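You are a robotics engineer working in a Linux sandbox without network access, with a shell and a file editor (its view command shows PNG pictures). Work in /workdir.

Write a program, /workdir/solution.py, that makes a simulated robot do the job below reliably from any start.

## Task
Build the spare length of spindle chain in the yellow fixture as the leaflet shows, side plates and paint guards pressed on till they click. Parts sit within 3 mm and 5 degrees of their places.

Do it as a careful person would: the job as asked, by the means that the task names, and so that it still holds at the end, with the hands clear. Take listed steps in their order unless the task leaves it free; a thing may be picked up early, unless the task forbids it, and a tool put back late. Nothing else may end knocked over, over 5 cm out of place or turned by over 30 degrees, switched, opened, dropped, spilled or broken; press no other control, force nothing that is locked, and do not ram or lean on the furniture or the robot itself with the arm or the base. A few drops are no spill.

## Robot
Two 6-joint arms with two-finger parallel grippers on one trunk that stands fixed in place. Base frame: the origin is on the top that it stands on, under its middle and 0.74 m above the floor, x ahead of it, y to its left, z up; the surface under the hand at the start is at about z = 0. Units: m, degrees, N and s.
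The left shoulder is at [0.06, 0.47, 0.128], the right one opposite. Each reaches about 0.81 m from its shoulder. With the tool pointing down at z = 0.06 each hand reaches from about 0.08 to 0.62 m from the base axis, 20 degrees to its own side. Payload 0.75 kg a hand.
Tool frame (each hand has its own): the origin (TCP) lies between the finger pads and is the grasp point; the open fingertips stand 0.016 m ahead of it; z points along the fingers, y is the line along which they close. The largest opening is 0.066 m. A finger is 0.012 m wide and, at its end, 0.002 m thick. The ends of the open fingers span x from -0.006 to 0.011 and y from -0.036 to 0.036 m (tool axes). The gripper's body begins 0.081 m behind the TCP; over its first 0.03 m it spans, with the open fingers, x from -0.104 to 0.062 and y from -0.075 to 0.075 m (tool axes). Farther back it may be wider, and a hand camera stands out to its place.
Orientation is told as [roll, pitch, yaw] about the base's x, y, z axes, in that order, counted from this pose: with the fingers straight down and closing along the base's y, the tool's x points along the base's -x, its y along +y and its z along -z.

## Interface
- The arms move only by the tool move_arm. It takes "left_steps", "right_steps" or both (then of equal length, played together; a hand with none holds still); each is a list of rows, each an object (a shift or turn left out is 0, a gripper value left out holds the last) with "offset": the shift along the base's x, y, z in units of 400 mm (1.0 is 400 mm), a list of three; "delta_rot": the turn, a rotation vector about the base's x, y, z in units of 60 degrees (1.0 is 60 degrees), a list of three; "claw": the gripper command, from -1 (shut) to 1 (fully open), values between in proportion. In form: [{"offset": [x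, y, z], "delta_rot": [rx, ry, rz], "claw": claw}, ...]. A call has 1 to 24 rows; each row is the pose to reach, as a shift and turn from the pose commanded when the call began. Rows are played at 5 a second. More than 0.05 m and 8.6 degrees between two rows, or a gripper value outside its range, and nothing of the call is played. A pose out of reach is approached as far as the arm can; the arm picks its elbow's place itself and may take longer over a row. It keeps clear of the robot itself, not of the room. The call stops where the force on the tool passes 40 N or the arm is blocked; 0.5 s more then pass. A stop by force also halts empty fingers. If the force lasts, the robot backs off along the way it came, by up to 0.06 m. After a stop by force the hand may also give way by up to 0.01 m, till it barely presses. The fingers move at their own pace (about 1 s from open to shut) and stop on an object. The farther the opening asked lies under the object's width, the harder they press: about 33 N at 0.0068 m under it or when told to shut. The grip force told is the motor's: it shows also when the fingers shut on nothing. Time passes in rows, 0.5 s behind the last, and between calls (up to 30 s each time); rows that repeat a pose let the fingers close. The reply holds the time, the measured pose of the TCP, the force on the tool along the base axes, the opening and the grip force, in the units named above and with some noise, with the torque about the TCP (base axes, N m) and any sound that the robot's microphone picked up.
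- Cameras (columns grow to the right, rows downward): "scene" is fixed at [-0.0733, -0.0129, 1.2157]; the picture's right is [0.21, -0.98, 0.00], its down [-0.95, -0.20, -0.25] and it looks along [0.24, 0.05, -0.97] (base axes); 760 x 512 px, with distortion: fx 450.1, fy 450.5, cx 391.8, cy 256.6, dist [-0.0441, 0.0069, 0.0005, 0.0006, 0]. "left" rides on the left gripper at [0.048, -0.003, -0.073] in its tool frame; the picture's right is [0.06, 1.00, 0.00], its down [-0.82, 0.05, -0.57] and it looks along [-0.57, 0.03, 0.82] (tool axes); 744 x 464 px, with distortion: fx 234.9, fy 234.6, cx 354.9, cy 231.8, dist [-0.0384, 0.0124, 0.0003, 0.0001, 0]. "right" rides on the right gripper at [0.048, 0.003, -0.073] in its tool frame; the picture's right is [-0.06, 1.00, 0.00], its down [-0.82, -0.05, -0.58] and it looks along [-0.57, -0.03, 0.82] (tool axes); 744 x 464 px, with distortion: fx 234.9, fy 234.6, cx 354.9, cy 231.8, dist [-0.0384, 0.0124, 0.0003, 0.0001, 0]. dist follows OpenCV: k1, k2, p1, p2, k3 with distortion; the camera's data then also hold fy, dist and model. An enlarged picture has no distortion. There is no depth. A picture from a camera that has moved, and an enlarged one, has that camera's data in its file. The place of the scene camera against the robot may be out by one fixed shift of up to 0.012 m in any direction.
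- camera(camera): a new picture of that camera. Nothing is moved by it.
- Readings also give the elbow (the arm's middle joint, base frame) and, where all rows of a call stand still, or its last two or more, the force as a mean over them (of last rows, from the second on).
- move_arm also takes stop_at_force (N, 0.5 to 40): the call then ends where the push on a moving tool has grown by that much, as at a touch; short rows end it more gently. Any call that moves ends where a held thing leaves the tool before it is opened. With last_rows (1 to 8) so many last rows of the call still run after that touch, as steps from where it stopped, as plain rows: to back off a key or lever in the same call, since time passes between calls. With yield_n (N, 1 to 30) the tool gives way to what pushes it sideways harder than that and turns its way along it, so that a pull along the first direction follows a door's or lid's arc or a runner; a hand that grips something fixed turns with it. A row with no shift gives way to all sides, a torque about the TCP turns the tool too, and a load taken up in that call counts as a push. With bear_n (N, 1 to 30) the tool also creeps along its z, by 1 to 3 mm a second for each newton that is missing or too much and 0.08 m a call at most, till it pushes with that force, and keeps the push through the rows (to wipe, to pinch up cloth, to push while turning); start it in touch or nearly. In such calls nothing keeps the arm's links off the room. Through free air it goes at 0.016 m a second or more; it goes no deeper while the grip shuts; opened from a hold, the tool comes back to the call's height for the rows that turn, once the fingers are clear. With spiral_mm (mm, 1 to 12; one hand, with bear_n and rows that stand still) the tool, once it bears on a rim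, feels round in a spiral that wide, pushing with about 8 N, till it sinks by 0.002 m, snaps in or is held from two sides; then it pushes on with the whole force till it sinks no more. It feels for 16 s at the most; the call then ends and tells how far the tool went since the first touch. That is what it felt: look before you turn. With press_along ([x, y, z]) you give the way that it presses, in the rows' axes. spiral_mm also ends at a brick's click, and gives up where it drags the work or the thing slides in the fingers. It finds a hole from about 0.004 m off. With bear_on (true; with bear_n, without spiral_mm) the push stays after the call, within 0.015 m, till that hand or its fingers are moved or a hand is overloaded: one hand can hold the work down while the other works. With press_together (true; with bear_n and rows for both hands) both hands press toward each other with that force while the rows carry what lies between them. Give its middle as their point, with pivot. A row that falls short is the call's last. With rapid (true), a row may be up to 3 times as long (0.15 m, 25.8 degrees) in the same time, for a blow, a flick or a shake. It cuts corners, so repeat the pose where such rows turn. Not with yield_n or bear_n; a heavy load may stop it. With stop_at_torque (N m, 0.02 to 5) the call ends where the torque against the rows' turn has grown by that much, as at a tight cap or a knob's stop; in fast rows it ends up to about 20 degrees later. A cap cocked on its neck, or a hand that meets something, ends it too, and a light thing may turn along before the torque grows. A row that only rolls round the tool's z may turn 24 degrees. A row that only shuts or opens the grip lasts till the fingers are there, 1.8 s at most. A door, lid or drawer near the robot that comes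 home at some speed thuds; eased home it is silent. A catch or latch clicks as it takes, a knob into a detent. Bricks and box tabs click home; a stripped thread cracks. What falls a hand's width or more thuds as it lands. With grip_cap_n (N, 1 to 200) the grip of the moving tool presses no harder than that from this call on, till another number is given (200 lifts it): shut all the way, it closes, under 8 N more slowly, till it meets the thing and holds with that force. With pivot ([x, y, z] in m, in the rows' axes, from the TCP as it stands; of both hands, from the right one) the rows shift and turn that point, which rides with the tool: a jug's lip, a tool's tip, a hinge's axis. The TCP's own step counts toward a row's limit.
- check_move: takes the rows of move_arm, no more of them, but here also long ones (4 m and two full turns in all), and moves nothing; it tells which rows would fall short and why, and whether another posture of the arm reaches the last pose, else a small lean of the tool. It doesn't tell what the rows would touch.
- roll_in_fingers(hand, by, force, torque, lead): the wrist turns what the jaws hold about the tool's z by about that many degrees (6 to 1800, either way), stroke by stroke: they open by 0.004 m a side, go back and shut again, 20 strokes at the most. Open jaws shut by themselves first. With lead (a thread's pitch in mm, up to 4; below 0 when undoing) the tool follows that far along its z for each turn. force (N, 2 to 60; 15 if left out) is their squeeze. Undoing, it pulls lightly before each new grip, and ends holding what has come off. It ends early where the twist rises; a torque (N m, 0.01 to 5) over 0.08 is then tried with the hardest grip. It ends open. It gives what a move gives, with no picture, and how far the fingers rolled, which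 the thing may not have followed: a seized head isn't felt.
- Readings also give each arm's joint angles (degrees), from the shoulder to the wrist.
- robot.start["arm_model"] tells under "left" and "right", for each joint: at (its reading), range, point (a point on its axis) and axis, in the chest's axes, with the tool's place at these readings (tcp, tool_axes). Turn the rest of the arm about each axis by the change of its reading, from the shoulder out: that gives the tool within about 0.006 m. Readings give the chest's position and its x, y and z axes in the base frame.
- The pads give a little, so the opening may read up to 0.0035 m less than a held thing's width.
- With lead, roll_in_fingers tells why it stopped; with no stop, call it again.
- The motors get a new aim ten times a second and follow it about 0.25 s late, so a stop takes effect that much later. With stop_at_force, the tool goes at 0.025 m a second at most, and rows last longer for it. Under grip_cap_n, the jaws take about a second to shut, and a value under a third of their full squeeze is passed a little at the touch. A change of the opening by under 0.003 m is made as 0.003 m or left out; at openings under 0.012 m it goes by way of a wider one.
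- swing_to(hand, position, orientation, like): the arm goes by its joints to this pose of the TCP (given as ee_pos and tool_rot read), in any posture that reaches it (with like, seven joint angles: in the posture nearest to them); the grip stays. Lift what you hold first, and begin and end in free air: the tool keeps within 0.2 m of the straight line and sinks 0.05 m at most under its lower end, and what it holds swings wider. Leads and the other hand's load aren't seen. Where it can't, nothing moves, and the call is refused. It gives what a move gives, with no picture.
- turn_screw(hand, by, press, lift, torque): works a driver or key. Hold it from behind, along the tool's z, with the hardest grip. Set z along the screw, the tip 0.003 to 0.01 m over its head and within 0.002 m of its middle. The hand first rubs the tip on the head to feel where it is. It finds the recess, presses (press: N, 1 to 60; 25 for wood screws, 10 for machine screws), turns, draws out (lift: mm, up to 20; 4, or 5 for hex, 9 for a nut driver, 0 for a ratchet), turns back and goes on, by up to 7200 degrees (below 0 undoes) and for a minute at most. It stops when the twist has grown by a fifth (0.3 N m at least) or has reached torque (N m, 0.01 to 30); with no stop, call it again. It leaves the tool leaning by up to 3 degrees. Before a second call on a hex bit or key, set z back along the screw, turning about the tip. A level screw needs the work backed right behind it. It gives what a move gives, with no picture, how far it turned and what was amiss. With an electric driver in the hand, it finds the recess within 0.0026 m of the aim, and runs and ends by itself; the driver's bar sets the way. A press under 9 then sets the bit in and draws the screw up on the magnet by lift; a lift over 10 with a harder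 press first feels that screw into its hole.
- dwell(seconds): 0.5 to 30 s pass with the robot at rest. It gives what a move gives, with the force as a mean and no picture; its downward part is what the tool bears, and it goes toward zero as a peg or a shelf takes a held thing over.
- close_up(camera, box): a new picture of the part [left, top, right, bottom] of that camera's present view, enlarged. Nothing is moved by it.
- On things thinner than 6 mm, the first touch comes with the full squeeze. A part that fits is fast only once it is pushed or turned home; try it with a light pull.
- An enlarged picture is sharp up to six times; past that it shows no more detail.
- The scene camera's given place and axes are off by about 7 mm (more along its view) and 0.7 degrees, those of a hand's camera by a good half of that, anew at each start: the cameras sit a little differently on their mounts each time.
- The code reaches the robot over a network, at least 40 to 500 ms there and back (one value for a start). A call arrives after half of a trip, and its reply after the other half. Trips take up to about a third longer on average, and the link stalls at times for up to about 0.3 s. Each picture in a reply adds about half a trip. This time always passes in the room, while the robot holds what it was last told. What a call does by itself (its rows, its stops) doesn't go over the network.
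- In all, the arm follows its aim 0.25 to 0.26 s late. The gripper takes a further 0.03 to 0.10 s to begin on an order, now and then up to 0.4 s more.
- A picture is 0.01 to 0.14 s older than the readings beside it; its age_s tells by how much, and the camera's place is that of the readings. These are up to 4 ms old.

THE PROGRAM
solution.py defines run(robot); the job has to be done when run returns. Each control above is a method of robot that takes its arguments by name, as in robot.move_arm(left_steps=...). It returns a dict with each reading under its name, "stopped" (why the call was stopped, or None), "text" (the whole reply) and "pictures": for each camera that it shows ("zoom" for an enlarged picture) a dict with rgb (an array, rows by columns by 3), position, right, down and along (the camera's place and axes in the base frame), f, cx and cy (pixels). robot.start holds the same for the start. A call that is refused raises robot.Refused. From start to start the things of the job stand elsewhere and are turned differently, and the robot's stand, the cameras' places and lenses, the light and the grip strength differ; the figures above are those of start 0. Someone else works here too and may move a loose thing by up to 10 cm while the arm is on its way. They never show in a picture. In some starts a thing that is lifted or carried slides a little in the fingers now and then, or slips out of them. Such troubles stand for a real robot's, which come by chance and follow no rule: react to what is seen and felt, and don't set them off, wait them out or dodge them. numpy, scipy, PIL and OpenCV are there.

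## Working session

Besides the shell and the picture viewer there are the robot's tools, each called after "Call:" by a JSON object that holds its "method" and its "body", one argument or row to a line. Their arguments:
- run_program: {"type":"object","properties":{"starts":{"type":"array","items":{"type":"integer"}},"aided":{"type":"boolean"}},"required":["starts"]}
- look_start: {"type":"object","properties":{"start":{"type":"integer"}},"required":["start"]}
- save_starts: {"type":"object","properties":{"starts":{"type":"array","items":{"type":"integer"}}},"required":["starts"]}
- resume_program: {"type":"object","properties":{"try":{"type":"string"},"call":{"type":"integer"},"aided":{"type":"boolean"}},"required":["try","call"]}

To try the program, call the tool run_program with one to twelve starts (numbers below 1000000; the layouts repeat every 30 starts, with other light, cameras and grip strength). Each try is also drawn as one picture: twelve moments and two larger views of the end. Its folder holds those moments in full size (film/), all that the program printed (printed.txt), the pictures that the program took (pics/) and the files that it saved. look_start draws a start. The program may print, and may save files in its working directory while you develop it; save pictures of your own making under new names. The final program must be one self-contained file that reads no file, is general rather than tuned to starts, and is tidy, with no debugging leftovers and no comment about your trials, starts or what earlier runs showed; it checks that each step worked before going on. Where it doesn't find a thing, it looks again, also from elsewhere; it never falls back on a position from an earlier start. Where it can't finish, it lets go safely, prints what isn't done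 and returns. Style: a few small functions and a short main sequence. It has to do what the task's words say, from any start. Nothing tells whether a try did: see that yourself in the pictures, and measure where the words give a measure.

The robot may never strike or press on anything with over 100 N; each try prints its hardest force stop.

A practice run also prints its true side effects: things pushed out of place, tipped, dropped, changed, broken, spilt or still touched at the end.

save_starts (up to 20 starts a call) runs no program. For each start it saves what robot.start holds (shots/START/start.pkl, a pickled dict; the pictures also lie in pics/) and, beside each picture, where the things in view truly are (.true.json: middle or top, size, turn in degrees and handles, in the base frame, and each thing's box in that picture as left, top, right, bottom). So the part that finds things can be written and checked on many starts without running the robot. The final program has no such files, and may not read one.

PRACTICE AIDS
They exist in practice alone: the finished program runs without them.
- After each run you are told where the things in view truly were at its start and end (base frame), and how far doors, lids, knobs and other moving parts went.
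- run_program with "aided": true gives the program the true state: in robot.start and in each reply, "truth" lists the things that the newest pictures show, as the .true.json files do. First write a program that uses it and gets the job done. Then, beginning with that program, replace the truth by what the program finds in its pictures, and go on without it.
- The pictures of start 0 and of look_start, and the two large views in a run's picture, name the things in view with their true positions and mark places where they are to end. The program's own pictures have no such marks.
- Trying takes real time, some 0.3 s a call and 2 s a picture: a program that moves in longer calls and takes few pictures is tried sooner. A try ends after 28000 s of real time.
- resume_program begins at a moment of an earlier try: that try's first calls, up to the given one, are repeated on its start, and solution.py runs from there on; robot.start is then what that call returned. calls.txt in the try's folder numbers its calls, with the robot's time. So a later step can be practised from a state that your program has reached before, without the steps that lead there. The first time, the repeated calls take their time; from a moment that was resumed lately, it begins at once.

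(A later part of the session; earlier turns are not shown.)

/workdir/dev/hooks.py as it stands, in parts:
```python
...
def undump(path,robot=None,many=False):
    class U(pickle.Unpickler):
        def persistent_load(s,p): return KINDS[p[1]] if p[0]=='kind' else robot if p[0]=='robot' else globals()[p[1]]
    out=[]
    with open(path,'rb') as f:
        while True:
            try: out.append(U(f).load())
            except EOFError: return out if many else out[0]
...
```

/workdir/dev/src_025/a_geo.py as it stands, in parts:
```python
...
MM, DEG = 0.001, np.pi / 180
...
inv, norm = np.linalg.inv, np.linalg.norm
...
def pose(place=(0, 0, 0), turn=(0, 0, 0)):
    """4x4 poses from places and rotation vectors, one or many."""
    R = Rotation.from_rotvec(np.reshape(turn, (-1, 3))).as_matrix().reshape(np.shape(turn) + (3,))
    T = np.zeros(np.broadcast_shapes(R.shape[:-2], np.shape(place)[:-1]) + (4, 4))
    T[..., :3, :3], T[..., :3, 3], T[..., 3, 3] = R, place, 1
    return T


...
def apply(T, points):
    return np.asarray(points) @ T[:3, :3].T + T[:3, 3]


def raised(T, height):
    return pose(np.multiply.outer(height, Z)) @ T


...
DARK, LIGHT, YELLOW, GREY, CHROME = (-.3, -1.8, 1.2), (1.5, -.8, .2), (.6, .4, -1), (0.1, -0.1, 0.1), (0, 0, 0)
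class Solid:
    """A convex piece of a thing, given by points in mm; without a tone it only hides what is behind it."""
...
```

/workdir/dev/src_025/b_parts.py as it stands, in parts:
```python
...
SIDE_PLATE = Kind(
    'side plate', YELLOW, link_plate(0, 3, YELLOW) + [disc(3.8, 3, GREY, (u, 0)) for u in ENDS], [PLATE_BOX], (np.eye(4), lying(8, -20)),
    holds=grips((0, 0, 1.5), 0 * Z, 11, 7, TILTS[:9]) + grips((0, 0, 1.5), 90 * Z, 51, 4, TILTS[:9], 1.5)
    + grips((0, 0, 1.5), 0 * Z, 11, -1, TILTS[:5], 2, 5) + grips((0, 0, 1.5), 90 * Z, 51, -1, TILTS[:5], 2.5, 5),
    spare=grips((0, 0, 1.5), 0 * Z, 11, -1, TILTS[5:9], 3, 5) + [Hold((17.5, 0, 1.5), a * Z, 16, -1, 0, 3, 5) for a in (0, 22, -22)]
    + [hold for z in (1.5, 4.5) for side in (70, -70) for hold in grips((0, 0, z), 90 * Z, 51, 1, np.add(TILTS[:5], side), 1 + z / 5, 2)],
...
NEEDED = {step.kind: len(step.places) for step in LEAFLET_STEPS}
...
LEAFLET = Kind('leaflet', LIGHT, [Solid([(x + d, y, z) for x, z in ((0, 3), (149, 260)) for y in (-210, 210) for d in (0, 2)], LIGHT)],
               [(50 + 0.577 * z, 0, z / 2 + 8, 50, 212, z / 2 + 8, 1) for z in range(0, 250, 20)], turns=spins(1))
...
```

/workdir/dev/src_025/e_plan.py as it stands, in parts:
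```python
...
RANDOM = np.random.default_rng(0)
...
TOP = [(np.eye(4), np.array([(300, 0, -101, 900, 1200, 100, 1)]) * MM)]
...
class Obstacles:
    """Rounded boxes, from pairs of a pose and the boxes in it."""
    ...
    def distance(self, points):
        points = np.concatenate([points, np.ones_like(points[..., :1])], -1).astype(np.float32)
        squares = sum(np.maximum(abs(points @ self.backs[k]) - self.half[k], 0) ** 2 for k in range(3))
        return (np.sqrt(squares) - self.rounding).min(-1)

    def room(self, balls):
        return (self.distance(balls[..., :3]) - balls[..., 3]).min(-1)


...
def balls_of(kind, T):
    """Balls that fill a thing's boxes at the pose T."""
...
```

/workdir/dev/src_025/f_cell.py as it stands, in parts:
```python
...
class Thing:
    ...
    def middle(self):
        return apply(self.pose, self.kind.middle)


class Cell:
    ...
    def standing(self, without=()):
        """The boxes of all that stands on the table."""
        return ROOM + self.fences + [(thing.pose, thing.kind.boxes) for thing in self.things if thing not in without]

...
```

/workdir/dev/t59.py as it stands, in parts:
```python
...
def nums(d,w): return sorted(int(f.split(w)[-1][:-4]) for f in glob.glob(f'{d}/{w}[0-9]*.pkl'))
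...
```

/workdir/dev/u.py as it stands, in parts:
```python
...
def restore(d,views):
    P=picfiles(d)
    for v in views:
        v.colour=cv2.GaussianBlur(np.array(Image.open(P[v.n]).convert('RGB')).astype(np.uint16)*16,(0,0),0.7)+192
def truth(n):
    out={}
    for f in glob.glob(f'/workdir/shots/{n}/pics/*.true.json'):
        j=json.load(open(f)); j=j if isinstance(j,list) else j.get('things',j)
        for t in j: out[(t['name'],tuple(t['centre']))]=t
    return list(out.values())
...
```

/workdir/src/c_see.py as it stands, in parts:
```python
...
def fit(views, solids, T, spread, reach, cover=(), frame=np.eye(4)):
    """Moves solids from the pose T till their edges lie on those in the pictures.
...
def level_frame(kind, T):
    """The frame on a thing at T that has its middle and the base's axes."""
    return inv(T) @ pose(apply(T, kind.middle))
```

```bash
cd /workdir && cat > dev/t78.py <<'EOF'
"""single close view tumble search"""
import sys; sys.path.insert(0,'/workdir/dev')
from t75 import *
import re
PLAIN=[Solid(s.points/MM,CHROME) for s in SIDE_PLATE.solids[:3]]+[Solid(s.points/MM,GREY) for s in SIDE_PLATE.solids[3:]]
def close_case(a):
    r,s,n,k=a.split(':'); d=f'/workdir/runs/{r}_start{s}'; n=int(n); kind=next(x for x in NEEDED if x.name.startswith(k))
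    view,items=next(x for x in undump(f'{d}/views.pkl',many=True) if x[0].n==n); u.restore(d,[view])
    m=max(k for k in nums(d,'survey') if k<n); cell,views=undump(f'{d}/survey{m}.pkl'); T=items[0][1]
    c,t=min([(c,t) for name,c,t in truth(d,views,cell) if name==kind.name],key=lambda x:norm(x[0]-apply(T,kind.middle)))
    cell.things=[x for x in cell.things if x.kind is not kind or norm(x.middle()-c)>.03]
    return cell,view,kind,c,t,T
def drops(cell,kind,place,count,sigma):
    ground, balls, heights = Obstacles(TOP + cell.standing()), balls_of(kind, np.eye(4)), np.arange(-20, 60, 2) * MM
    for _ in range(count):
        rest = kind.rests[RANDOM.integers(len(kind.rests))]
        T = (pose(place + RANDOM.normal(0, sigma, 3) * (1, 1, 0), RANDOM.uniform(-np.pi, np.pi) * Z)
             @ pose(turn=RANDOM.normal(size=3) * RANDOM.choice([0, 0.3, 2])) @ pose(-apply(rest, kind.middle)) @ rest)
        rooms = ground.room(np.c_[apply(T, balls[:, :3]), balls[:, 3]] + heights[:, None, None] * (0, 0, 1, 0))
        yield raised(T, heights[(rooms > -2 * MM).argmax()])
if __name__=='__main__':
  ims=[]
  for a in sys.argv[1:]:
    cell,view,kind,c,t,T0=close_case(a); t0=time.time(); place=c+np.array([.007,-.007,0]); ground=Obstacles(TOP+cell.standing())
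    cover=[(x.kind.solids,x.pose) for x in cell.things if x.kind is not LEAFLET and Obstacles([(x.pose,x.kind.boxes)]).distance(place[None])[0]<.05]
    print(a,np.round(c*1000),t['tilt'])
    for name,solids in (('own',kind.solids),)+(('plain',PLAIN),)*(kind is SIDE_PLATE):
        F=[fit([view],solids,T,[8*MM,8*MM,4*MM,.2,.2,.3],np.array([12,7,3])*MM,(),level_frame(kind,T)) for T in drops(cell,kind,place,300,.01)]
        for cname,cov in(('bare',()),('cover',cover)):
            R=[]
            for T,_,_ in sorted(F,key=lambda f:-f[1])[:20]:
                for reach in((5,3,1.5),(2,1)): T,s,_=fit([view],solids,T,[5*MM]*3+[.15]*3,np.array(reach)*MM,cov,pose(kind.middle))
                R.append((s,T,(apply(T,kind.middle)-c)*1000,ground.room(balls_of(kind,T))*1000))
            R.sort(key=lambda r:-r[0]); b=R[0]; f=next((r for r in R if norm(r[2]-b[2])>10),None)
            print('    ',name,cname,'best %.2f'%b[0],np.round(b[2]),'tilt %.0f room %.1f'%(np.degrees(np.arccos(b[1][2,2])),b[3]),'hits',sum(norm(r[2]-b[2])<4 for r in R),'other',f and '%.2f'%f[0],'%.0fs'%(time.time()-t0),flush=True)
EOF
for s in 128 130 121 122; do echo $s $(grep -A3 "stock" runs/025_start$s/notes.txt | grep " spot " | awk '{print $1":"$4":"$6}' | head -12); done
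(OMP_NUM_THREADS=1 python3 dev/t78.py 025:128:261:pin 025:128:115:pin 025:128:210:pin 025:130:417:pin 025:130:467:pin 025:130:518:pin >/tmp/o0 2>&1 &) ; OMP_NUM_THREADS=1 timeout 560 python3 dev/t78.py 025:122:365:side 025:121:394:side 025:121:443:side >/tmp/o1 2>&1; sleep 5; cat /tmp/o0 /tmp/o1
```

```text
128 30:pin:0.57 115:pin:0.19 210:pin:0.21 261:pin:0.28 452:pin:0.13 502:pin:0.06 794:pin:0.00 844:pin:0.09 894:pin:0.13
130 29:pin:0.66 114:pin:0.59 417:pin:0.15 467:pin:0.16 519:pin:0.32 584:pin:0.16 636:pin:0.37 736:pin:0.42 1001:side:0.70 1111:side:0.09 1210:side:0.03 1257:side:0.03
121 30:pin:0.62 162:roller:0.66 331:side:0.58 394:side:0.27 443:side:0.22 520:side:0.42 553:side:0.36 611:side:0.44 667:side:0.60 780:side:0.53 959:black:0.82
122 30:pin:0.59 109:pin:0.65 365:side:0.38 512:side:0.14 560:side:0.26 609:side:0.09 659:side:0.06 760:side:0.24 808:side:0.15 1104:side:0.15
025:128:261:pin [216. -11.  12.] 113
     own bare best 0.38 [ 16. -15.  60.] tilt 60 room 20.6 hits 1 other 0.36 10s
     own cover best 0.40 [ 16. -16.  60.] tilt 59 room 20.4 hits 1 other 0.38 11s
025:128:115:pin [216. -11.  12.] 113
     own bare best 0.49 [ -0. -13.  56.] tilt 90 room 1.0 hits 1 other 0.39 10s
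     own cover best 0.50 [ -0. -13.  56.] tilt 89 room 1.3 hits 1 other 0.41 11s
025:128:210:pin [216. -11.  12.] 113
     own bare best 0.42 [10. -4. 72.] tilt 70 room 14.7 hits 1 other 0.41 10s
     own cover best 0.45 [15. -6. 16.] tilt 88 room -4.6 hits 1 other 0.45 11s
025:130:417:pin [259.  61.  35.] 0
     own bare best 0.61 [10. -3.  4.] tilt 108 room -5.0 hits 1 other 0.46 9s
     own cover best 0.47 [-3. -3.  5.] tilt 3 room -3.3 hits 4 other 0.47 9s
025:130:467:pin [259.  61.  35.] 0
     own bare best 0.51 [1. 1. 1.] tilt 1 room -5.0 hits 6 other 0.33 7s
     own cover best 0.57 [1. 1. 1.] tilt 0 room -5.0 hits 7 other 0.37 8s
Traceback (most recent call last):
  File "/workdir/dev/t78.py", line 24, in <module>
    cell,view,kind,c,t,T0=close_case(a); t0=time.time(); place=c+np.array([.007,-.007,0]); ground=Obstacles(TOP+cell.standing())
                          ~~~~~~~~~~^^^
  File "/workdir/dev/t78.py", line 8, in close_case
    view,items=next(x for x in undump(f'{d}/views.pkl',many=True) if x[0].n==n); u.restore(d,[view])
               ~~~~^^^^^^^^^^^^^^^^^^^^^^^^^^^^^^^^^^^^^^^^^^^^^^^^^^^^^^^^^^^^
StopIteration
025:122:365:side [236.  56.  14.] 180
     own bare best 0.51 [-1. -0. -1.] tilt 141 room -4.5 hits 13 other 0.31 11s
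     own cover best 0.68 [-2. -0. -2.] tilt 122 room -4.5 hits 10 other 0.66 11s
     plain bare best 0.53 [15. -4. 22.] tilt 74 room -2.5 hits 2 other 0.52 23s
     plain cover best 0.59 [13.  6. 18.] tilt 74 room -4.5 hits 1 other 0.55 23s
025:121:394:side [261. -94.  12.] 180
     own bare best 0.63 [ 0.  1. -2.] tilt 1 room -4.1 hits 19 other None 9s
     own cover best 0.64 [ 1.  1. -3.] tilt 108 room -4.0 hits 20 other None 10s
     plain bare best 0.50 [ 0.  1. -2.] tilt 1 room -4.1 hits 3 other 0.34 19s
     plain cover best 0.50 [-1.  1.  1.] tilt 104 room -4.0 hits 2 other 0.44 19s
025:121:443:side [261. -94.  12.] 180
     own bare best 0.71 [ 0.  1. -1.] tilt 179 room -4.0 hits 20 other None 8s
     own cover best 0.75 [ 0.  1. -1.] tilt 179 room -4.0 hits 18 other 0.49 9s
     plain bare best 0.71 [12. -2. 20.] tilt 51 room -2.7 hits 2 other 0.69 17s
     plain cover best 0.71 [12. -2. 20.] tilt 51 room -2.7 hits 2 other 0.69 17s
```

```bash
cd /workdir && wc -l src/*.py && cat src/g_find.py
```

```text
  124 src/a_geo.py
   51 src/b_kin.py
  138 src/b_parts.py
   10 src/build.py
  250 src/c_see.py
  157 src/d_hand.py
  116 src/e_plan.py
  128 src/f_cell.py
  232 src/g_find.py
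  216 src/h_take.py
  191 src/i_set.py
  117 src/j_main.py
 1730 total
from f_cell import *
# ---------------------------------------------------------------- finding things

LEVEL = np.array([10 * MM, 10 * MM, 1 * MM, 0.01, 0.01, 0.3])
ASKEW = np.array([4 * MM] * 3 + [0.15] * 3)


def nearest_turn(kind, T, like):
    """Of the poses that look the same as T, the one nearest to like."""
    options = T @ kind.turns
    return options[norm(twist(inv(like) @ options)[:, 3:], axis=1).argmin()]


def area(x_low, x_high, y_low, y_high):
    return (TABLE[..., 0] > x_low) & (TABLE[..., 0] < x_high) & (TABLE[..., 1] > y_low) & (TABLE[..., 1] < y_high)


def register(cell, views):
    """Finds the fixture in the views, and by it the errors of the arms."""
    known = len(cell.sightings)
    for view in views:
        guesses = [cell.fixture.pose] if cell.fixture else []
        if not any(sighting[0] is view.hand for sighting in cell.sightings):
            guesses += matches(top_view([view], 12 * MM), FIXTURE, np.eye(4), area(0.1, 0.42, -0.2, 0.3), 2)
        fits = [fit([view], FIXTURE.solids, T, [0.02] * 3 + [0.06] * 3, np.array([20, 12, 6, 3]) * MM) for T in guesses]
        T, score, weight = max(fits, key=lambda found: found[1], default=(None, 0, None))
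        if score > 0.55:
            cell.fixture = cell.fixture or Thing(FIXTURE, T)
            cell.sight(view, nearest_turn(FIXTURE, T, cell.fixture.pose), weight)
            cell.calibrate()
    if cell.fixture:
        del cell.sightings[known:]
        for view in views:
            T, score, weight = fit([view], FIXTURE.solids, cell.fixture.pose, [0.005] * 3 + [0.02] * 3, np.array([8, 4, 2]) * MM)
            if score > 0.55:
                cell.sight(view, T, weight)
        cell.calibrate()


def good_views(views, kind, T):
    """The views that show a thing at T well, the nearest first."""
    good = [view for view in views if view.shows(apply(inv(view.camera()) @ T, kind.points)).mean() > 0.3
            and norm(view.camera()[:3, 3] - T[:3, 3]) < 2.2 * view.camera()[2, 3]]
    return sorted(good, key=lambda view: norm(view.camera()[:3, 3] - T[:3, 3]))


def examine(views, kind, T, cover, spread=LEVEL):
    """Lays a thing that is near T on the views; returns its pose and how good the match is, up to 1."""
    good = good_views(views, kind, T)
    T, score, _ = fit(good, kind.solids, T, spread, np.array([9, 5, 2]) * MM, cover, level_frame(kind, T))
    colour = score - agreement(good, BLACK_SPINDLE, T, cover) if kind is SILVER_SPINDLE else agreement(good, kind, T, cover)
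    FEATURES[T.tobytes()] = (score, colour, len(good), spread is LEVEL)  #DEV
    return T, (score + colour) / 2 * (1 if len(good) > 1 else 0.85)


FEATURES = {}  #DEV
def cells_near(boxes, margin=4 * MM):
    """The cells of the table on which these boxes stand."""
    near = Obstacles(boxes).distance(TABLE[::2, ::2] + 10 * MM * Z) < margin
    return near.repeat(2, 0).repeat(2, 1)[:len(TABLE), :TABLE.shape[1]]


def free_cells(cell):
    """The cells of the table that are ours and on which nothing known stands."""
    return ~cells_near(cell.standing()) & (TABLE[..., 1] > cell.border - 0.02)


def find_border(cell, top):
    """Fences off what lies beyond the yellow line to the right."""
    yellow = top[..., 2].mean(0) * (TABLE[0, :, 1] < -0.15)
    cell.border = TABLE[0, yellow.argmax(), 1] if yellow.max() > 0.25 else TABLE[0, 0, 1]
    boxes = np.array([(450, -125, 0, 270, 100, 25, 1), (450, -150, 0, 270, 100, 95, 1), (620, -150, 0, 120, 100, 260, 1)])
    cell.fences = [(pose(cell.border * Y), boxes * MM)]


def find_stand(cell, views, top, kind, allowed, before):
    """Adds the rack, the tray or the leaflet; if the views do not show it, it stays where it was known before."""
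    found = [examine(views, kind, T, cell.cover()) for T in before + matches(top, kind, np.eye(4), allowed & free_cells(cell), 3)]
    for T, _ in sorted(found, key=lambda match: -match[1])[:1]:
        found += [examine(views, kind, levelled(T) @ pose(way * np.ptp(kind.points, axis=0) / 15), cell.cover()) for way in (X, -X, Y, -Y)]
    T, quality = max(found + [(T, 0.36) for T in before], key=lambda match: match[1], default=(None, 0))
    if quality > 0.35:
        cell.things.append(Thing(kind, T))
        cell.things[-1].quality = quality  #DEV


def slots(cell):
    """The kinds and poses of the parts that the tray and the rack may hold."""
    return ([(SIDE_PLATE, tray.pose @ pose((0, v * MM, 20 * MM))) for tray in cell.all(TRAY) for v in TRAY_ROWS]
            + [(kind, rack.pose @ pose((u * MM, 0, 10 * MM))) for rack in cell.all(RACK) for u in RACK_PEGS for kind in SPINDLES])


def claimed(cell, thing, slack=3 * MM):
    """Whether something known is already where the thing would be, even if that were higher by the slack."""
    loose = [other for kind in NEEDED for other in cell.free(kind)]
    bodies = [(other.pose, other.kind.boxes if other in loose else other.kind.boxes[:1]) for other in cell.things if other.kind is not LEAFLET]
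    room = Obstacles(TOP + ROOM + bodies).distance(balls_of(thing.kind, raised(thing.pose, slack))[:, :3]).min()
    return room < -0.5 * MM or any(norm(other.middle() - thing.middle()) < 0.012 for other in loose + cell.all(thing.kind))


def add_parts(cell, found, least):
    """Adds the best of the parts that were found, down to the least quality for their kind, till their numbers are full."""
    for kind, T, quality in sorted(found, key=lambda match: -match[2]):
        if quality > least(kind) and kind in cell.missing() and not claimed(cell, Thing(kind, T)):
            cell.things.append(Thing(kind, T))
            cell.things[-1].quality = quality  #DEV


def match_part(cell, views, kind, guess, bonus=0.0, spread=LEVEL):
    """The kind, pose and quality of a part near the guess. A pose that one was seen to have left counts less.

    A plate's faces look alike, so the upper one is taken for its top."""
    T, quality = examine(views, kind, guess, cell.cover(), spread)
    if kind is SIDE_PLATE and T[2, 2] < 0:
        T = T @ pose(3 * MM * Z, np.pi * X)
    left = sum(other is kind and norm(apply(T, kind.middle) - apply(was, kind.middle)) < 8 * MM and abs(T[:3, 2] @ was[:3, 2]) > 0.8
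               for other, was in cell.vacated)
    return kind, T, quality + bonus - 0.12 * left


def like_the_line(cell, kind, T):
    """Whether a match may be no more than a stretch of the yellow line."""
    return kind is SIDE_PLATE and T[1, 3] < cell.border + 0.025 and abs(T[0, 0]) > 0.95


def unexplained(cell, view, kind):
    """The view with a likeness map of what may be a lost part: its colour where nothing known has that, or a change since the first look."""
    masks = np.dstack([view.silhouette(cell.things, [tone], 3) for tone in (DARK, LIGHT, YELLOW)])
    alike, view = view.likeness * (1 - masks) @ np.float32(kind.shades), copy(view)
    for old in cell.first_views:
        if old.hand is view.hand and abs(old.joints - view.joints).max() < 3 * DEG:
            things = [thing for thing in cell.things + cell.first_things if thing.kind not in (FIXTURE, LEAFLET)]
            alike = view.changes(old) * np.where(view.silhouette(things, (DARK, LIGHT, YELLOW, GREY, CHROME, None), 4), alike, 1)
    view.likeness = np.float32(alike[..., None] * kind.shades)
    return view


def patches(views, allowed, count):
    """The middles of the small patches that the views agree on best, at any height."""
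    heights = np.arange(0, 64, 7) * MM
    tops = [np.ptp(top_view(views, height), axis=2) for height in heights]
    layers = np.array([cv2.GaussianBlur(top, (0, 0), 3) - cv2.GaussianBlur(top, (0, 0), 15) for top in tops])
    best, found = layers.max(0) * allowed, []
    while len(found) < count and best.max() > 0.05:
        near = norm(TABLE - TABLE.reshape(-1, 3)[best.argmax()], axis=2) < 0.04
        weights = np.maximum(layers[:, near] - best.max() / 2, 0)
        found.append((weights.sum(0) @ TABLE[near] + weights.sum(1) @ heights * Z) / weights.sum())
        best[near] = 0
    return found


def tumbles(cell, views, kind, place, count=300):
    """The poses that fit the views best of a part that has come down near the place, any way up."""
    ground, balls, heights = Obstacles(TOP + cell.standing()), balls_of(kind, np.eye(4)), np.arange(-20, 60, 2) * MM
    near, fits = good_views(views, kind, pose(place - kind.middle))[:4], []
    for _ in range(count):
        rest = kind.rests[RANDOM.integers(len(kind.rests))]
        T = (pose(place + RANDOM.normal(0, 8 * MM, 3) * (1, 1, 0), RANDOM.uniform(-np.pi, np.pi) * Z)
             @ pose(turn=RANDOM.normal(size=3) * RANDOM.choice([0, 0.3, 2])) @ pose(-apply(rest, kind.middle)) @ rest)
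        rooms = ground.room(np.c_[apply(T, balls[:, :3]), balls[:, 3]] + heights[:, None, None] * (0, 0, 1, 0))
        T = raised(T, heights[(rooms > -2 * MM).argmax()])
        fits.append(fit(near, kind.solids, T, [8 * MM, 8 * MM, 4 * MM, 0.2, 0.2, 0.3], np.array([12, 7, 3]) * MM, (), level_frame(kind, T)))
    return [T for T, _, _ in sorted(fits, key=lambda found: -found[1])[:count // 12]]


def match_strays(cell, views, kind):
    """Matches for a lost part, which may lie any way up, on other things or leaning on them; it is likelier near where it was lost."""
    views = [unexplained(cell, view, kind) for view in views]
    ours = ~cells_near(ROOM + [(leaflet.pose, LEAFLET.boxes) for leaflet in cell.all(LEAFLET)], 0) & (TABLE[..., 1] > cell.border - 0.02)
    far = norm(TABLE - cell.upset[kind], axis=2) - 0.1 if kind in cell.upset else np.zeros(ours.shape)
    top, places = top_view(views, 5 * MM), patches(views, ours * (1 - 5 * far.clip(0, 0.1)), 3)
    found = [match_part(cell, views, kind, T) for rest in kind.rests for T in matches(top, kind, rest, ours, 6)]
    found += [match_part(cell, views, kind, T, 0, ASKEW) for place in places for T in tumbles(cell, views, kind, place)]
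    return [(kind, T, quality - 1.5 * np.clip(norm((T[:3, 3] - cell.upset.get(kind, T[:3, 3]))[:2]) - 0.1, 0, 0.1))
            for _, T, quality in found if not like_the_line(cell, kind, T)]


def take_stock(cell, views):
    """Finds all anew that is not yet on the fixture: first where it is likely to be, then anywhere."""
    top, known = top_view(views, 5 * MM), [(thing.kind, thing.pose) for thing in cell.things if thing.seat is None]
    if cell.border is None:
        find_border(cell, top)
    cell.things = [cell.fixture] + cell.seated()
    for kind, allowed in zip(STANDS, (area(0.2, 0.7, -1, 1), area(0, 0.5, -1, 1), area(0.4, 0.7, -0.2, 0.55))):
        find_stand(cell, views, top, kind, allowed, [levelled(T) for other, T in known if other is kind])
    found = [match_part(cell, views, kind, T, 0.12) for kind, T in slots(cell) + known if kind in cell.missing()]
    add_parts(cell, found, lambda kind: 0.42 if kind in (SIDE_PLATE, *SPINDLES) and kind not in cell.upset else 0.75)
    free = free_cells(cell)
    found += [match_part(cell, views, kind, T) for kind in (PIN_LINK, ROLLER_LINK, GUARD) if kind in cell.missing() and kind not in cell.upset
              for T in matches(top, kind, kind.rests[0], free, 10)]
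    add_parts(cell, found, lambda kind: 0.65 if kind in cell.upset else 0.42)
    for step in LEAFLET_STEPS:
        if step.kind in cell.missing() and (cell.upset or cell.doubt):
            found += match_strays(cell, views, step.kind)
            found += [match_part(cell, views, step.kind, raised(T, height * MM)) for T in cell.seats(step) for height in (0, step.entry)]
    add_parts(cell, found, lambda kind: 0.42 - 0.06 * cell.doubt)
    cell.found = found  #DEV
    return top  #DEV


def look_over(cell, hand, scatter):
    """Pictures from where the hand first looked, shifted by up to scatter and raised where something stands in the way."""
    views, first = [], [chain(hand.shoulder, hand.true(view.joints))[-1] for view in cell.first_views if view.hand is hand]
    for T in first or [tool_pose(*point) for point in VIEWPOINTS[hand.side][1:] + VIEWPOINTS[hand.side][:hand.side == 'left']]:
        shifts = scatter * RANDOM.uniform(-1, 1, (20, 3))
        goals = np.array([pose(T[:3, 3] + (dx, dy, 0.004 * k), 9 * turn * Z) @ pose(-T[:3, 3]) @ T for k, (dx, dy, turn) in enumerate(shifts)])
        q = joints_for(hand.shoulder, goals)
        good = np.isfinite(strain(q)) & (clearance(hand, cell.obstacles(hand, arms=False), q, OPEN) > 0.015)
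        if good.any():
            cell.move(hand, goals[good][0], OPEN)
            if not hand.shift.any():
                find_fingertips(hand)
            views.append(hand.look())
    return views


def survey(cell):
    """Looks the table over, and again from elsewhere if something is not found or there is much doubt."""
    views = []
    for scatter in (0, 0.06):
        views += [view for hand in cell.hands for view in look_over(cell, hand, scatter)]
        if not all(any(sighting[0] is hand for sighting in cell.sightings) for hand in cell.hands):
            register(cell, views)
        if cell.fixture and (scatter or cell.doubt < 1):
            take_stock(cell, views)
            if not cell.first_views:
                cell.first_views, cell.first_things = list(views), [copy(thing) for thing in cell.things]
            note('stock', [(thing.kind.name[:3], *np.round(thing.middle() * 1000).astype(int).tolist(), round(float(getattr(thing, 'quality', 0)), 2)) for thing in cell.things if thing.seat is None])  #DEV
            note('pairs', np.array([min(abs(old.joints - view.joints).max() for old in cell.first_views) / DEG for view in views]))  #DEV
            dump((cell, views), 'survey%d.pkl' % cell.hands[0].robot.n)  #DEV
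            if not cell.missing() and all(cell.all(kind) for kind in STANDS):
                return
```

```bash
cd /workdir && cat src/c_see.py
```

```text
from b_parts import *
# ---------------------------------------------------------------- seeing

CELL = 2 * MM
TABLE = np.stack(np.meshgrid(np.arange(-0.06, 0.72, CELL), np.arange(-0.38, 0.6, CELL), [0.0], indexing='ij'), -1)[:, :, 0]


class View:
    """A picture from a hand's camera."""

    def __init__(self, picture, hand, close=False):
        self.hand, self.fingers, self.close = hand, finger_solids(hand.gap), close
        self.joints = joints_for(hand.shoulder, camera_pose(picture) @ inv(hand.told_mount))
        self.f = np.array([picture['f'], picture.get('fy', picture['f'])])
        self.centre = np.array([picture['cx'], picture['cy']])
        self.dist = np.asarray(picture.get('dist', np.zeros(5)), float)
        self.size = np.array(picture['rgb'].shape[1::-1])
        self.colour = cv2.GaussianBlur(picture['rgb'].astype(np.uint16) * 16, (0, 0), 0.7) + 192

    def camera(self):
        return self.hand.camera(self.joints)

    def tone(self, solid):
        """A solid's tone; close to the hand, which shades them, light things may look like anything."""
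        return CHROME if solid.tone is None or self.close and solid.tone is LIGHT else solid.tone

    def project(self, points):
        """Pixels of points given in the camera's frame."""
        xy = points[..., :2] / np.maximum(points[..., 2:], 1e-3)
        r2 = np.minimum((xy ** 2).sum(-1, keepdims=True), 4)
        k1, k2, p1, p2, _ = self.dist
        skew = 2 * xy * (xy @ [p2, p1])[..., None] + r2 * [p2, p1]
        return (xy * (1 + k1 * r2 + k2 * r2 ** 2) + skew) * self.f + self.centre

    def shows(self, points):
        """Which points of the camera's frame lie in the picture and clear of the fingers."""
        pixels, mount = self.project(points), self.hand.mount()
        seen = ((pixels >= 2) & (pixels < self.size - 3)).all(-1) & (points[:, 2] > 0.02)
        for solid in self.fingers:
            seen[seen] = solid.met(apply(mount, points[seen]), mount[:3, 3], 0.7 * MM) > 1
        return seen

    @cached_property
    def likeness(self):
        """Maps of how dark, white and yellow the picture is against the table's colour, in percent."""
        spots = apply(inv(self.camera()), TABLE[::5, ::5].reshape(-1, 3))
        d = np.log(self.colour / np.median(sample(self.colour, self.project(spots[self.shows(spots)])[None])[0], axis=0))
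        yellow = expit((d @ np.float32(YELLOW) - 0.5) / 0.1)
        dark = expit(np.maximum((d[..., 2] - d[..., 1] - 0.1) / 0.015, (-d.mean(2) - 0.8) / 0.1)) * (1 - yellow)
        white = expit((d[..., 0] - d[..., 1] - 0.05) / 0.012) * (1 - dark - yellow)
        return np.uint8(100 * np.dstack([dark, white, yellow]).clip(0, 1) + 0.5)

    def silhouette(self, things, tones, margin):
        """A mask of where those solids of the things show that have one of the tones, grown by a margin of pixels."""
        mask, eye = np.zeros(self.size[::-1], np.uint8), inv(self.camera())
        for points in (apply(eye @ thing.pose, solid.points) for thing in things for solid in thing.kind.solids if solid.tone in tones):
            if points[:, 2].min() > 0.02:
                cv2.fillConvexPoly(mask, cv2.convexHull(self.project(points).astype(np.int32)), 1)
        return cv2.dilate(mask, None, iterations=margin)

    def changes(self, old):
        """A map of how much the picture differs from an older one that was taken from nearly the same place, from 0 to 1."""
        camera = self.camera()
        rays = np.array([(x, y, 1) for x in (-0.6, 0, 0.6) for y in (-0.5, 0, 0.5)]) @ camera[:3, :3].T
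        spots = camera[:3, 3] + rays * (0.01 - camera[2, 3]) / rays[:, 2:]
        warp = cv2.findHomography(*(view.project(apply(inv(view.camera()), spots)) for view in (old, self)))[0]
        now, then = np.log(self.colour), np.log(cv2.warpPerspective(old.colour, warp, tuple(self.size), borderMode=cv2.BORDER_REPLICATE))
        then += np.median(now - then, axis=(0, 1))
        d = now - now.clip(cv2.erode(then, None), cv2.dilate(then, None))
        light = d.mean(2)
        return np.max([norm(d - light[..., None], axis=2) / 0.055, light / 0.18, -light / 0.6], axis=0).clip(0, 1) ** 2


def sample(image, pixels):
    return cv2.remap(image, pixels.astype(np.float32), None, cv2.INTER_LINEAR, borderMode=cv2.BORDER_REPLICATE).astype(np.float32)


def camera_pose(picture):
    axes = np.c_[picture['right'], picture['down'], picture['along']]
    return pose(picture['position'], Rotation.from_matrix(axes).as_rotvec())


def outline(view, solids, T, cover=(), spacing=6):
    """Visible edge points of solids at T in the camera's frame: points, pixels, normals and tones.

    Edges between like colours are left out. cover lists what else may hide the solids, as pairs of
    solids and their pose in the camera's frame."""
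    eye, found = inv(T)[:3, 3], []
    for solid in solids:
        if solid.tone is not None:
            ends = solid.edges(eye)
            lengths = norm(np.diff(view.project(apply(T, ends)), axis=1)[:, 0], axis=1).clip(1e-6, 1500)
            total = np.r_[0, np.cumsum(lengths)]
            s = np.arange(spacing / 2, total[-1], spacing)
            k = np.searchsorted(total, s) - 1
            way = ends[k, 1] - ends[k, 0]
            points = ends[k, 0] + way * ((s - total[k]) / lengths[k])[:, None]
            out = np.cross(way, points - eye)
            out *= np.sign(((points - solid.middle) * out).sum(1))[:, None]
            found.append(np.c_[points, unit(way), unit(out), np.tile(view.tone(solid), (len(k), 1))])
    E = np.concatenate(found)
    E = E[view.shows(apply(T, E[:, :3]))]
    beside, nearest, behind = apply(T, E[:, :3] + 0.1 * MM * E[:, 6:9]), np.full(len(E), np.inf), np.zeros((len(E), 3))
    for others, place in [(solids, T), *cover]:
        points, origin = apply(inv(place), beside), inv(place)[:3, 3]
        for solid in others:
            share = solid.met(points, origin)
            behind[share < nearest], nearest = view.tone(solid), np.minimum(share, nearest)
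    seen = (nearest > 0.997) & ((E[:, 9:] != behind).any(1) | (nearest > 1.02) & ~behind.any(1))
    E, behind = E[seen], behind[seen]
    pixels, ahead, beyond = (view.project(apply(T, E[:, :3] + d * 1e-4)) for d in (0, E[:, 3:6], E[:, 6:9]))
    normals = unit(ahead - pixels) @ [[0, 1], [-1, 0]]
    normals *= np.sign((normals * (beyond - pixels)).sum(1))[:, None]
    return E[:, :3], pixels, normals, (E[:, 9:] - behind) * E[:, 9:].any(1)[:, None]


def edge_strength(view, pixels, normals, tones, reach):
    """How much each place along the normals looks like the expected edge, from 0 to 1."""
    s = np.arange(-reach, reach + 1)
    line = pixels[:, None] + s[:, None] * normals[:, None]
    across = (normals @ [[0, 1], [-1, 0]])[:, None]
    colour = sum(sample(view.colour, line + k * across) for k in (-2, 0, 2))
    step = -2.5 * gaussian_filter1d(colour, 1.0, axis=1, order=1) / gaussian_filter1d(colour, 12.0, axis=1, truncate=2)
    contrast = np.where(tones.any(1)[:, None], (step * tones[:, None]).sum(2), 0.6 * norm(step, axis=2))
    contrast = np.maximum(contrast - 0.01, 0)
    around = np.maximum(cv2.dilate(contrast, np.ones((1, 7), np.uint8)), 1e-6)
    return s, (contrast / around) ** 4 * around / (around + 0.08)


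def fit(views, solids, T, spread, reach, cover=(), frame=np.eye(4)):
    """Moves solids from the pose T till their edges lie on those in the pictures.

    spread is the expected error of T along and about the axes of frame, a pose on the solids.
    reach holds the distances within which edges are sought, pass by pass. Returns the pose,
    the share of edge points that were met and the weight of the evidence (6 x 6)."""
    def moved(x):
        return T @ frame @ pose(x[..., :3], x[..., 3:]) @ inv(frame)

    x, prior, eyes = np.zeros(6), np.diag(1 / np.square(spread)), [inv(view.camera()) for view in views]
    for distance in reach:
        lines = []
        for view, eye in zip(views, eyes):
            points, pixels, normals, tones = outline(view, solids, eye @ moved(x), [(s, eye @ at) for s, at in cover])
            if len(points) > 5:
                nudged = view.project(np.array([apply(eye @ M, points) for M in moved(x + 1e-6 * np.eye(6))]))
                scale = view.f[0] / np.median(apply(eye @ moved(x), points)[:, 2])
                lines.append((((nudged - pixels) * normals).sum(2).T * 1e6,
                              *edge_strength(view, pixels, normals, tones, max(4, int(distance * scale)))))
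        if not lines:
            return T, 0.0, 0 * prior
        dx = np.zeros(6)
        for shrink in np.repeat(0.6 * 0.7 ** np.arange(5), 3):
            A, b, met = prior.copy(), -prior @ x, []
            for J, s, strength in lines:
                width = max(1.0, shrink * s[-1])
                w = strength * np.exp(-0.5 * ((s - (J @ dx)[:, None]) / width) ** 2)
                mass = w.sum(1)
                trust = mass / (mass + 0.3) / (6 * width ** 2)
                A += J.T @ (J * trust[:, None])
                b += J.T @ (trust * (w @ s) / (mass + 1e-9))
                met.append(w.max(1))
            dx = np.linalg.solve(A, b)
        x = x + dx
    return moved(x), np.concatenate(met).mean(), A - prior


def best_fit(views, solids, guesses, spread, reach, cover=(), frame=np.eye(4)):
    """The best of the fits from several guesses; the first one wins a near tie."""
    fits = [fit(views, solids, T, spread, reach, cover, frame) for T in guesses]
    return fits[np.argmax([score + 0.04 * (k == 0) for k, (_, score, _) in enumerate(fits)])]


def nearby(T, distance):
    """A pose, and the same shifted to six sides."""
    return [T] + [pose(distance * turn[:3, 0]) @ T for turn in spins(6)]


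def fit_askew(views, kind, T, cover):
    """The pose of a part near T that may lean any way, and the share of its edge points that were met."""
    for angle in (14 * DEG, 9 * DEG):
        guesses = [T @ pose(kind.middle, angle * way) @ pose(-kind.middle) for way in (0 * X, X, -X, Y, -Y)]
        T, score, _ = best_fit(views, kind.solids, guesses, [6 * MM] * 3 + [0.1] * 3, np.array([9, 5, 2, 1]) * MM, cover, pose(kind.middle))
    return T, score


def top_view(views, height):
    """The likeness maps of all views laid on a level plane; where none sees it, they are undecided."""
    layers = []
    for view in views:
        camera = view.camera()
        points = apply(inv(camera), TABLE + height * Z)
        seen = norm(points, axis=2) < 1.9 * camera[2, 3]
        seen[seen] = view.shows(points[seen])
        layers.append(np.uint8(np.where(seen[..., None], sample(view.likeness, view.project(points)), 255)))
    layers = np.sort(layers, axis=0)
    count = (layers < 255).sum(0, keepdims=True)
    middle = sum(np.take_along_axis(layers, k, 0)[0] for k in (np.maximum(count - 1, 0) // 2, count // 2))
    return np.float32(np.where(count[0], middle / 200, 0.3))


def template(kind, T):
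    """The footprint of a thing at T as two filters: its inside, and a ring around it."""
    half = int(norm(apply(T, kind.points)[:, :2], axis=1).max() / CELL) + 6
    inside = np.zeros((2 * half + 1,) * 2, np.uint8)
    for solid in kind.solids:
        if solid.tone is kind.tone:
            corners = np.round((apply(T, solid.points)[:, 1::-1] / CELL + half) * 16).astype(np.int32)
            cv2.fillConvexPoly(inside, cv2.convexHull(corners), 1, shift=4)
    away = cv2.distanceTransform(1 - inside, cv2.DIST_L2, 3)
    ring = (away > 1) & (away < 5)
    if kind is LEAFLET:
        ahead = (np.moveaxis(np.indices(inside.shape), 0, -1) - half) @ T[:2, 0] * CELL
        inside, ring = inside * (ahead < 0.02), ring & (ahead < 0.02)
    return [(mask / mask.sum()).astype(np.float32) for mask in (inside, ring)]


def matches(top, kind, rest, allowed, count):
    """The poses whose footprints match the top view best, within the allowed cells."""
    like = top @ np.float32(kind.shades)
    rest = pose(-(apply(rest, kind.middle) * (1, 1, 0) * (kind is not LEAFLET))) @ rest
    size = norm(kind.points, axis=1).max()
    turns = spins(int(np.clip(size / 1.2 / MM, 24, 120))) @ rest
    around = 1 - (like + top.sum(2)) / 2
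    best, turn, found = np.zeros(like.shape), np.zeros(like.shape, int), []
    for k, (inside, ring) in enumerate(template(kind, T) for T in turns):
        score = (cv2.filter2D(like, -1, inside) + cv2.filter2D(around, -1, ring) - 1) * allowed
        turn[score > best], best = k, np.maximum(best, score)
    while len(found) < count and best.max() > 0.25:
        at = np.unravel_index(best.argmax(), best.shape)
        found.append(pose(TABLE[at]) @ turns[turn[at]])
        best[norm(TABLE - TABLE[at], axis=2) < 0.028] = 0
    return found


def agreement(views, kind, T, cover=()):
    """How well the pictures show the thing's colour inside its outline and not outside, up to 1."""
    steps = []
    for view in views:
        eye = inv(view.camera())
        _, pixels, normals, tones = outline(view, kind.solids, eye @ T, [(s, eye @ at) for s, at in cover], 3)
        own = tones @ kind.tone > 0.5
        if own.any():
            inner, outer = sample(view.likeness, pixels[own] + np.array([-2, 2])[:, None, None] * normals[own]) @ kind.shades
            steps.append((inner - outer) / 100)
    return np.concatenate(steps).mean() if steps else 0.0


def level_frame(kind, T):
    """The frame on a thing at T that has its middle and the base's axes."""
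    return inv(T) @ pose(apply(T, kind.middle))
```

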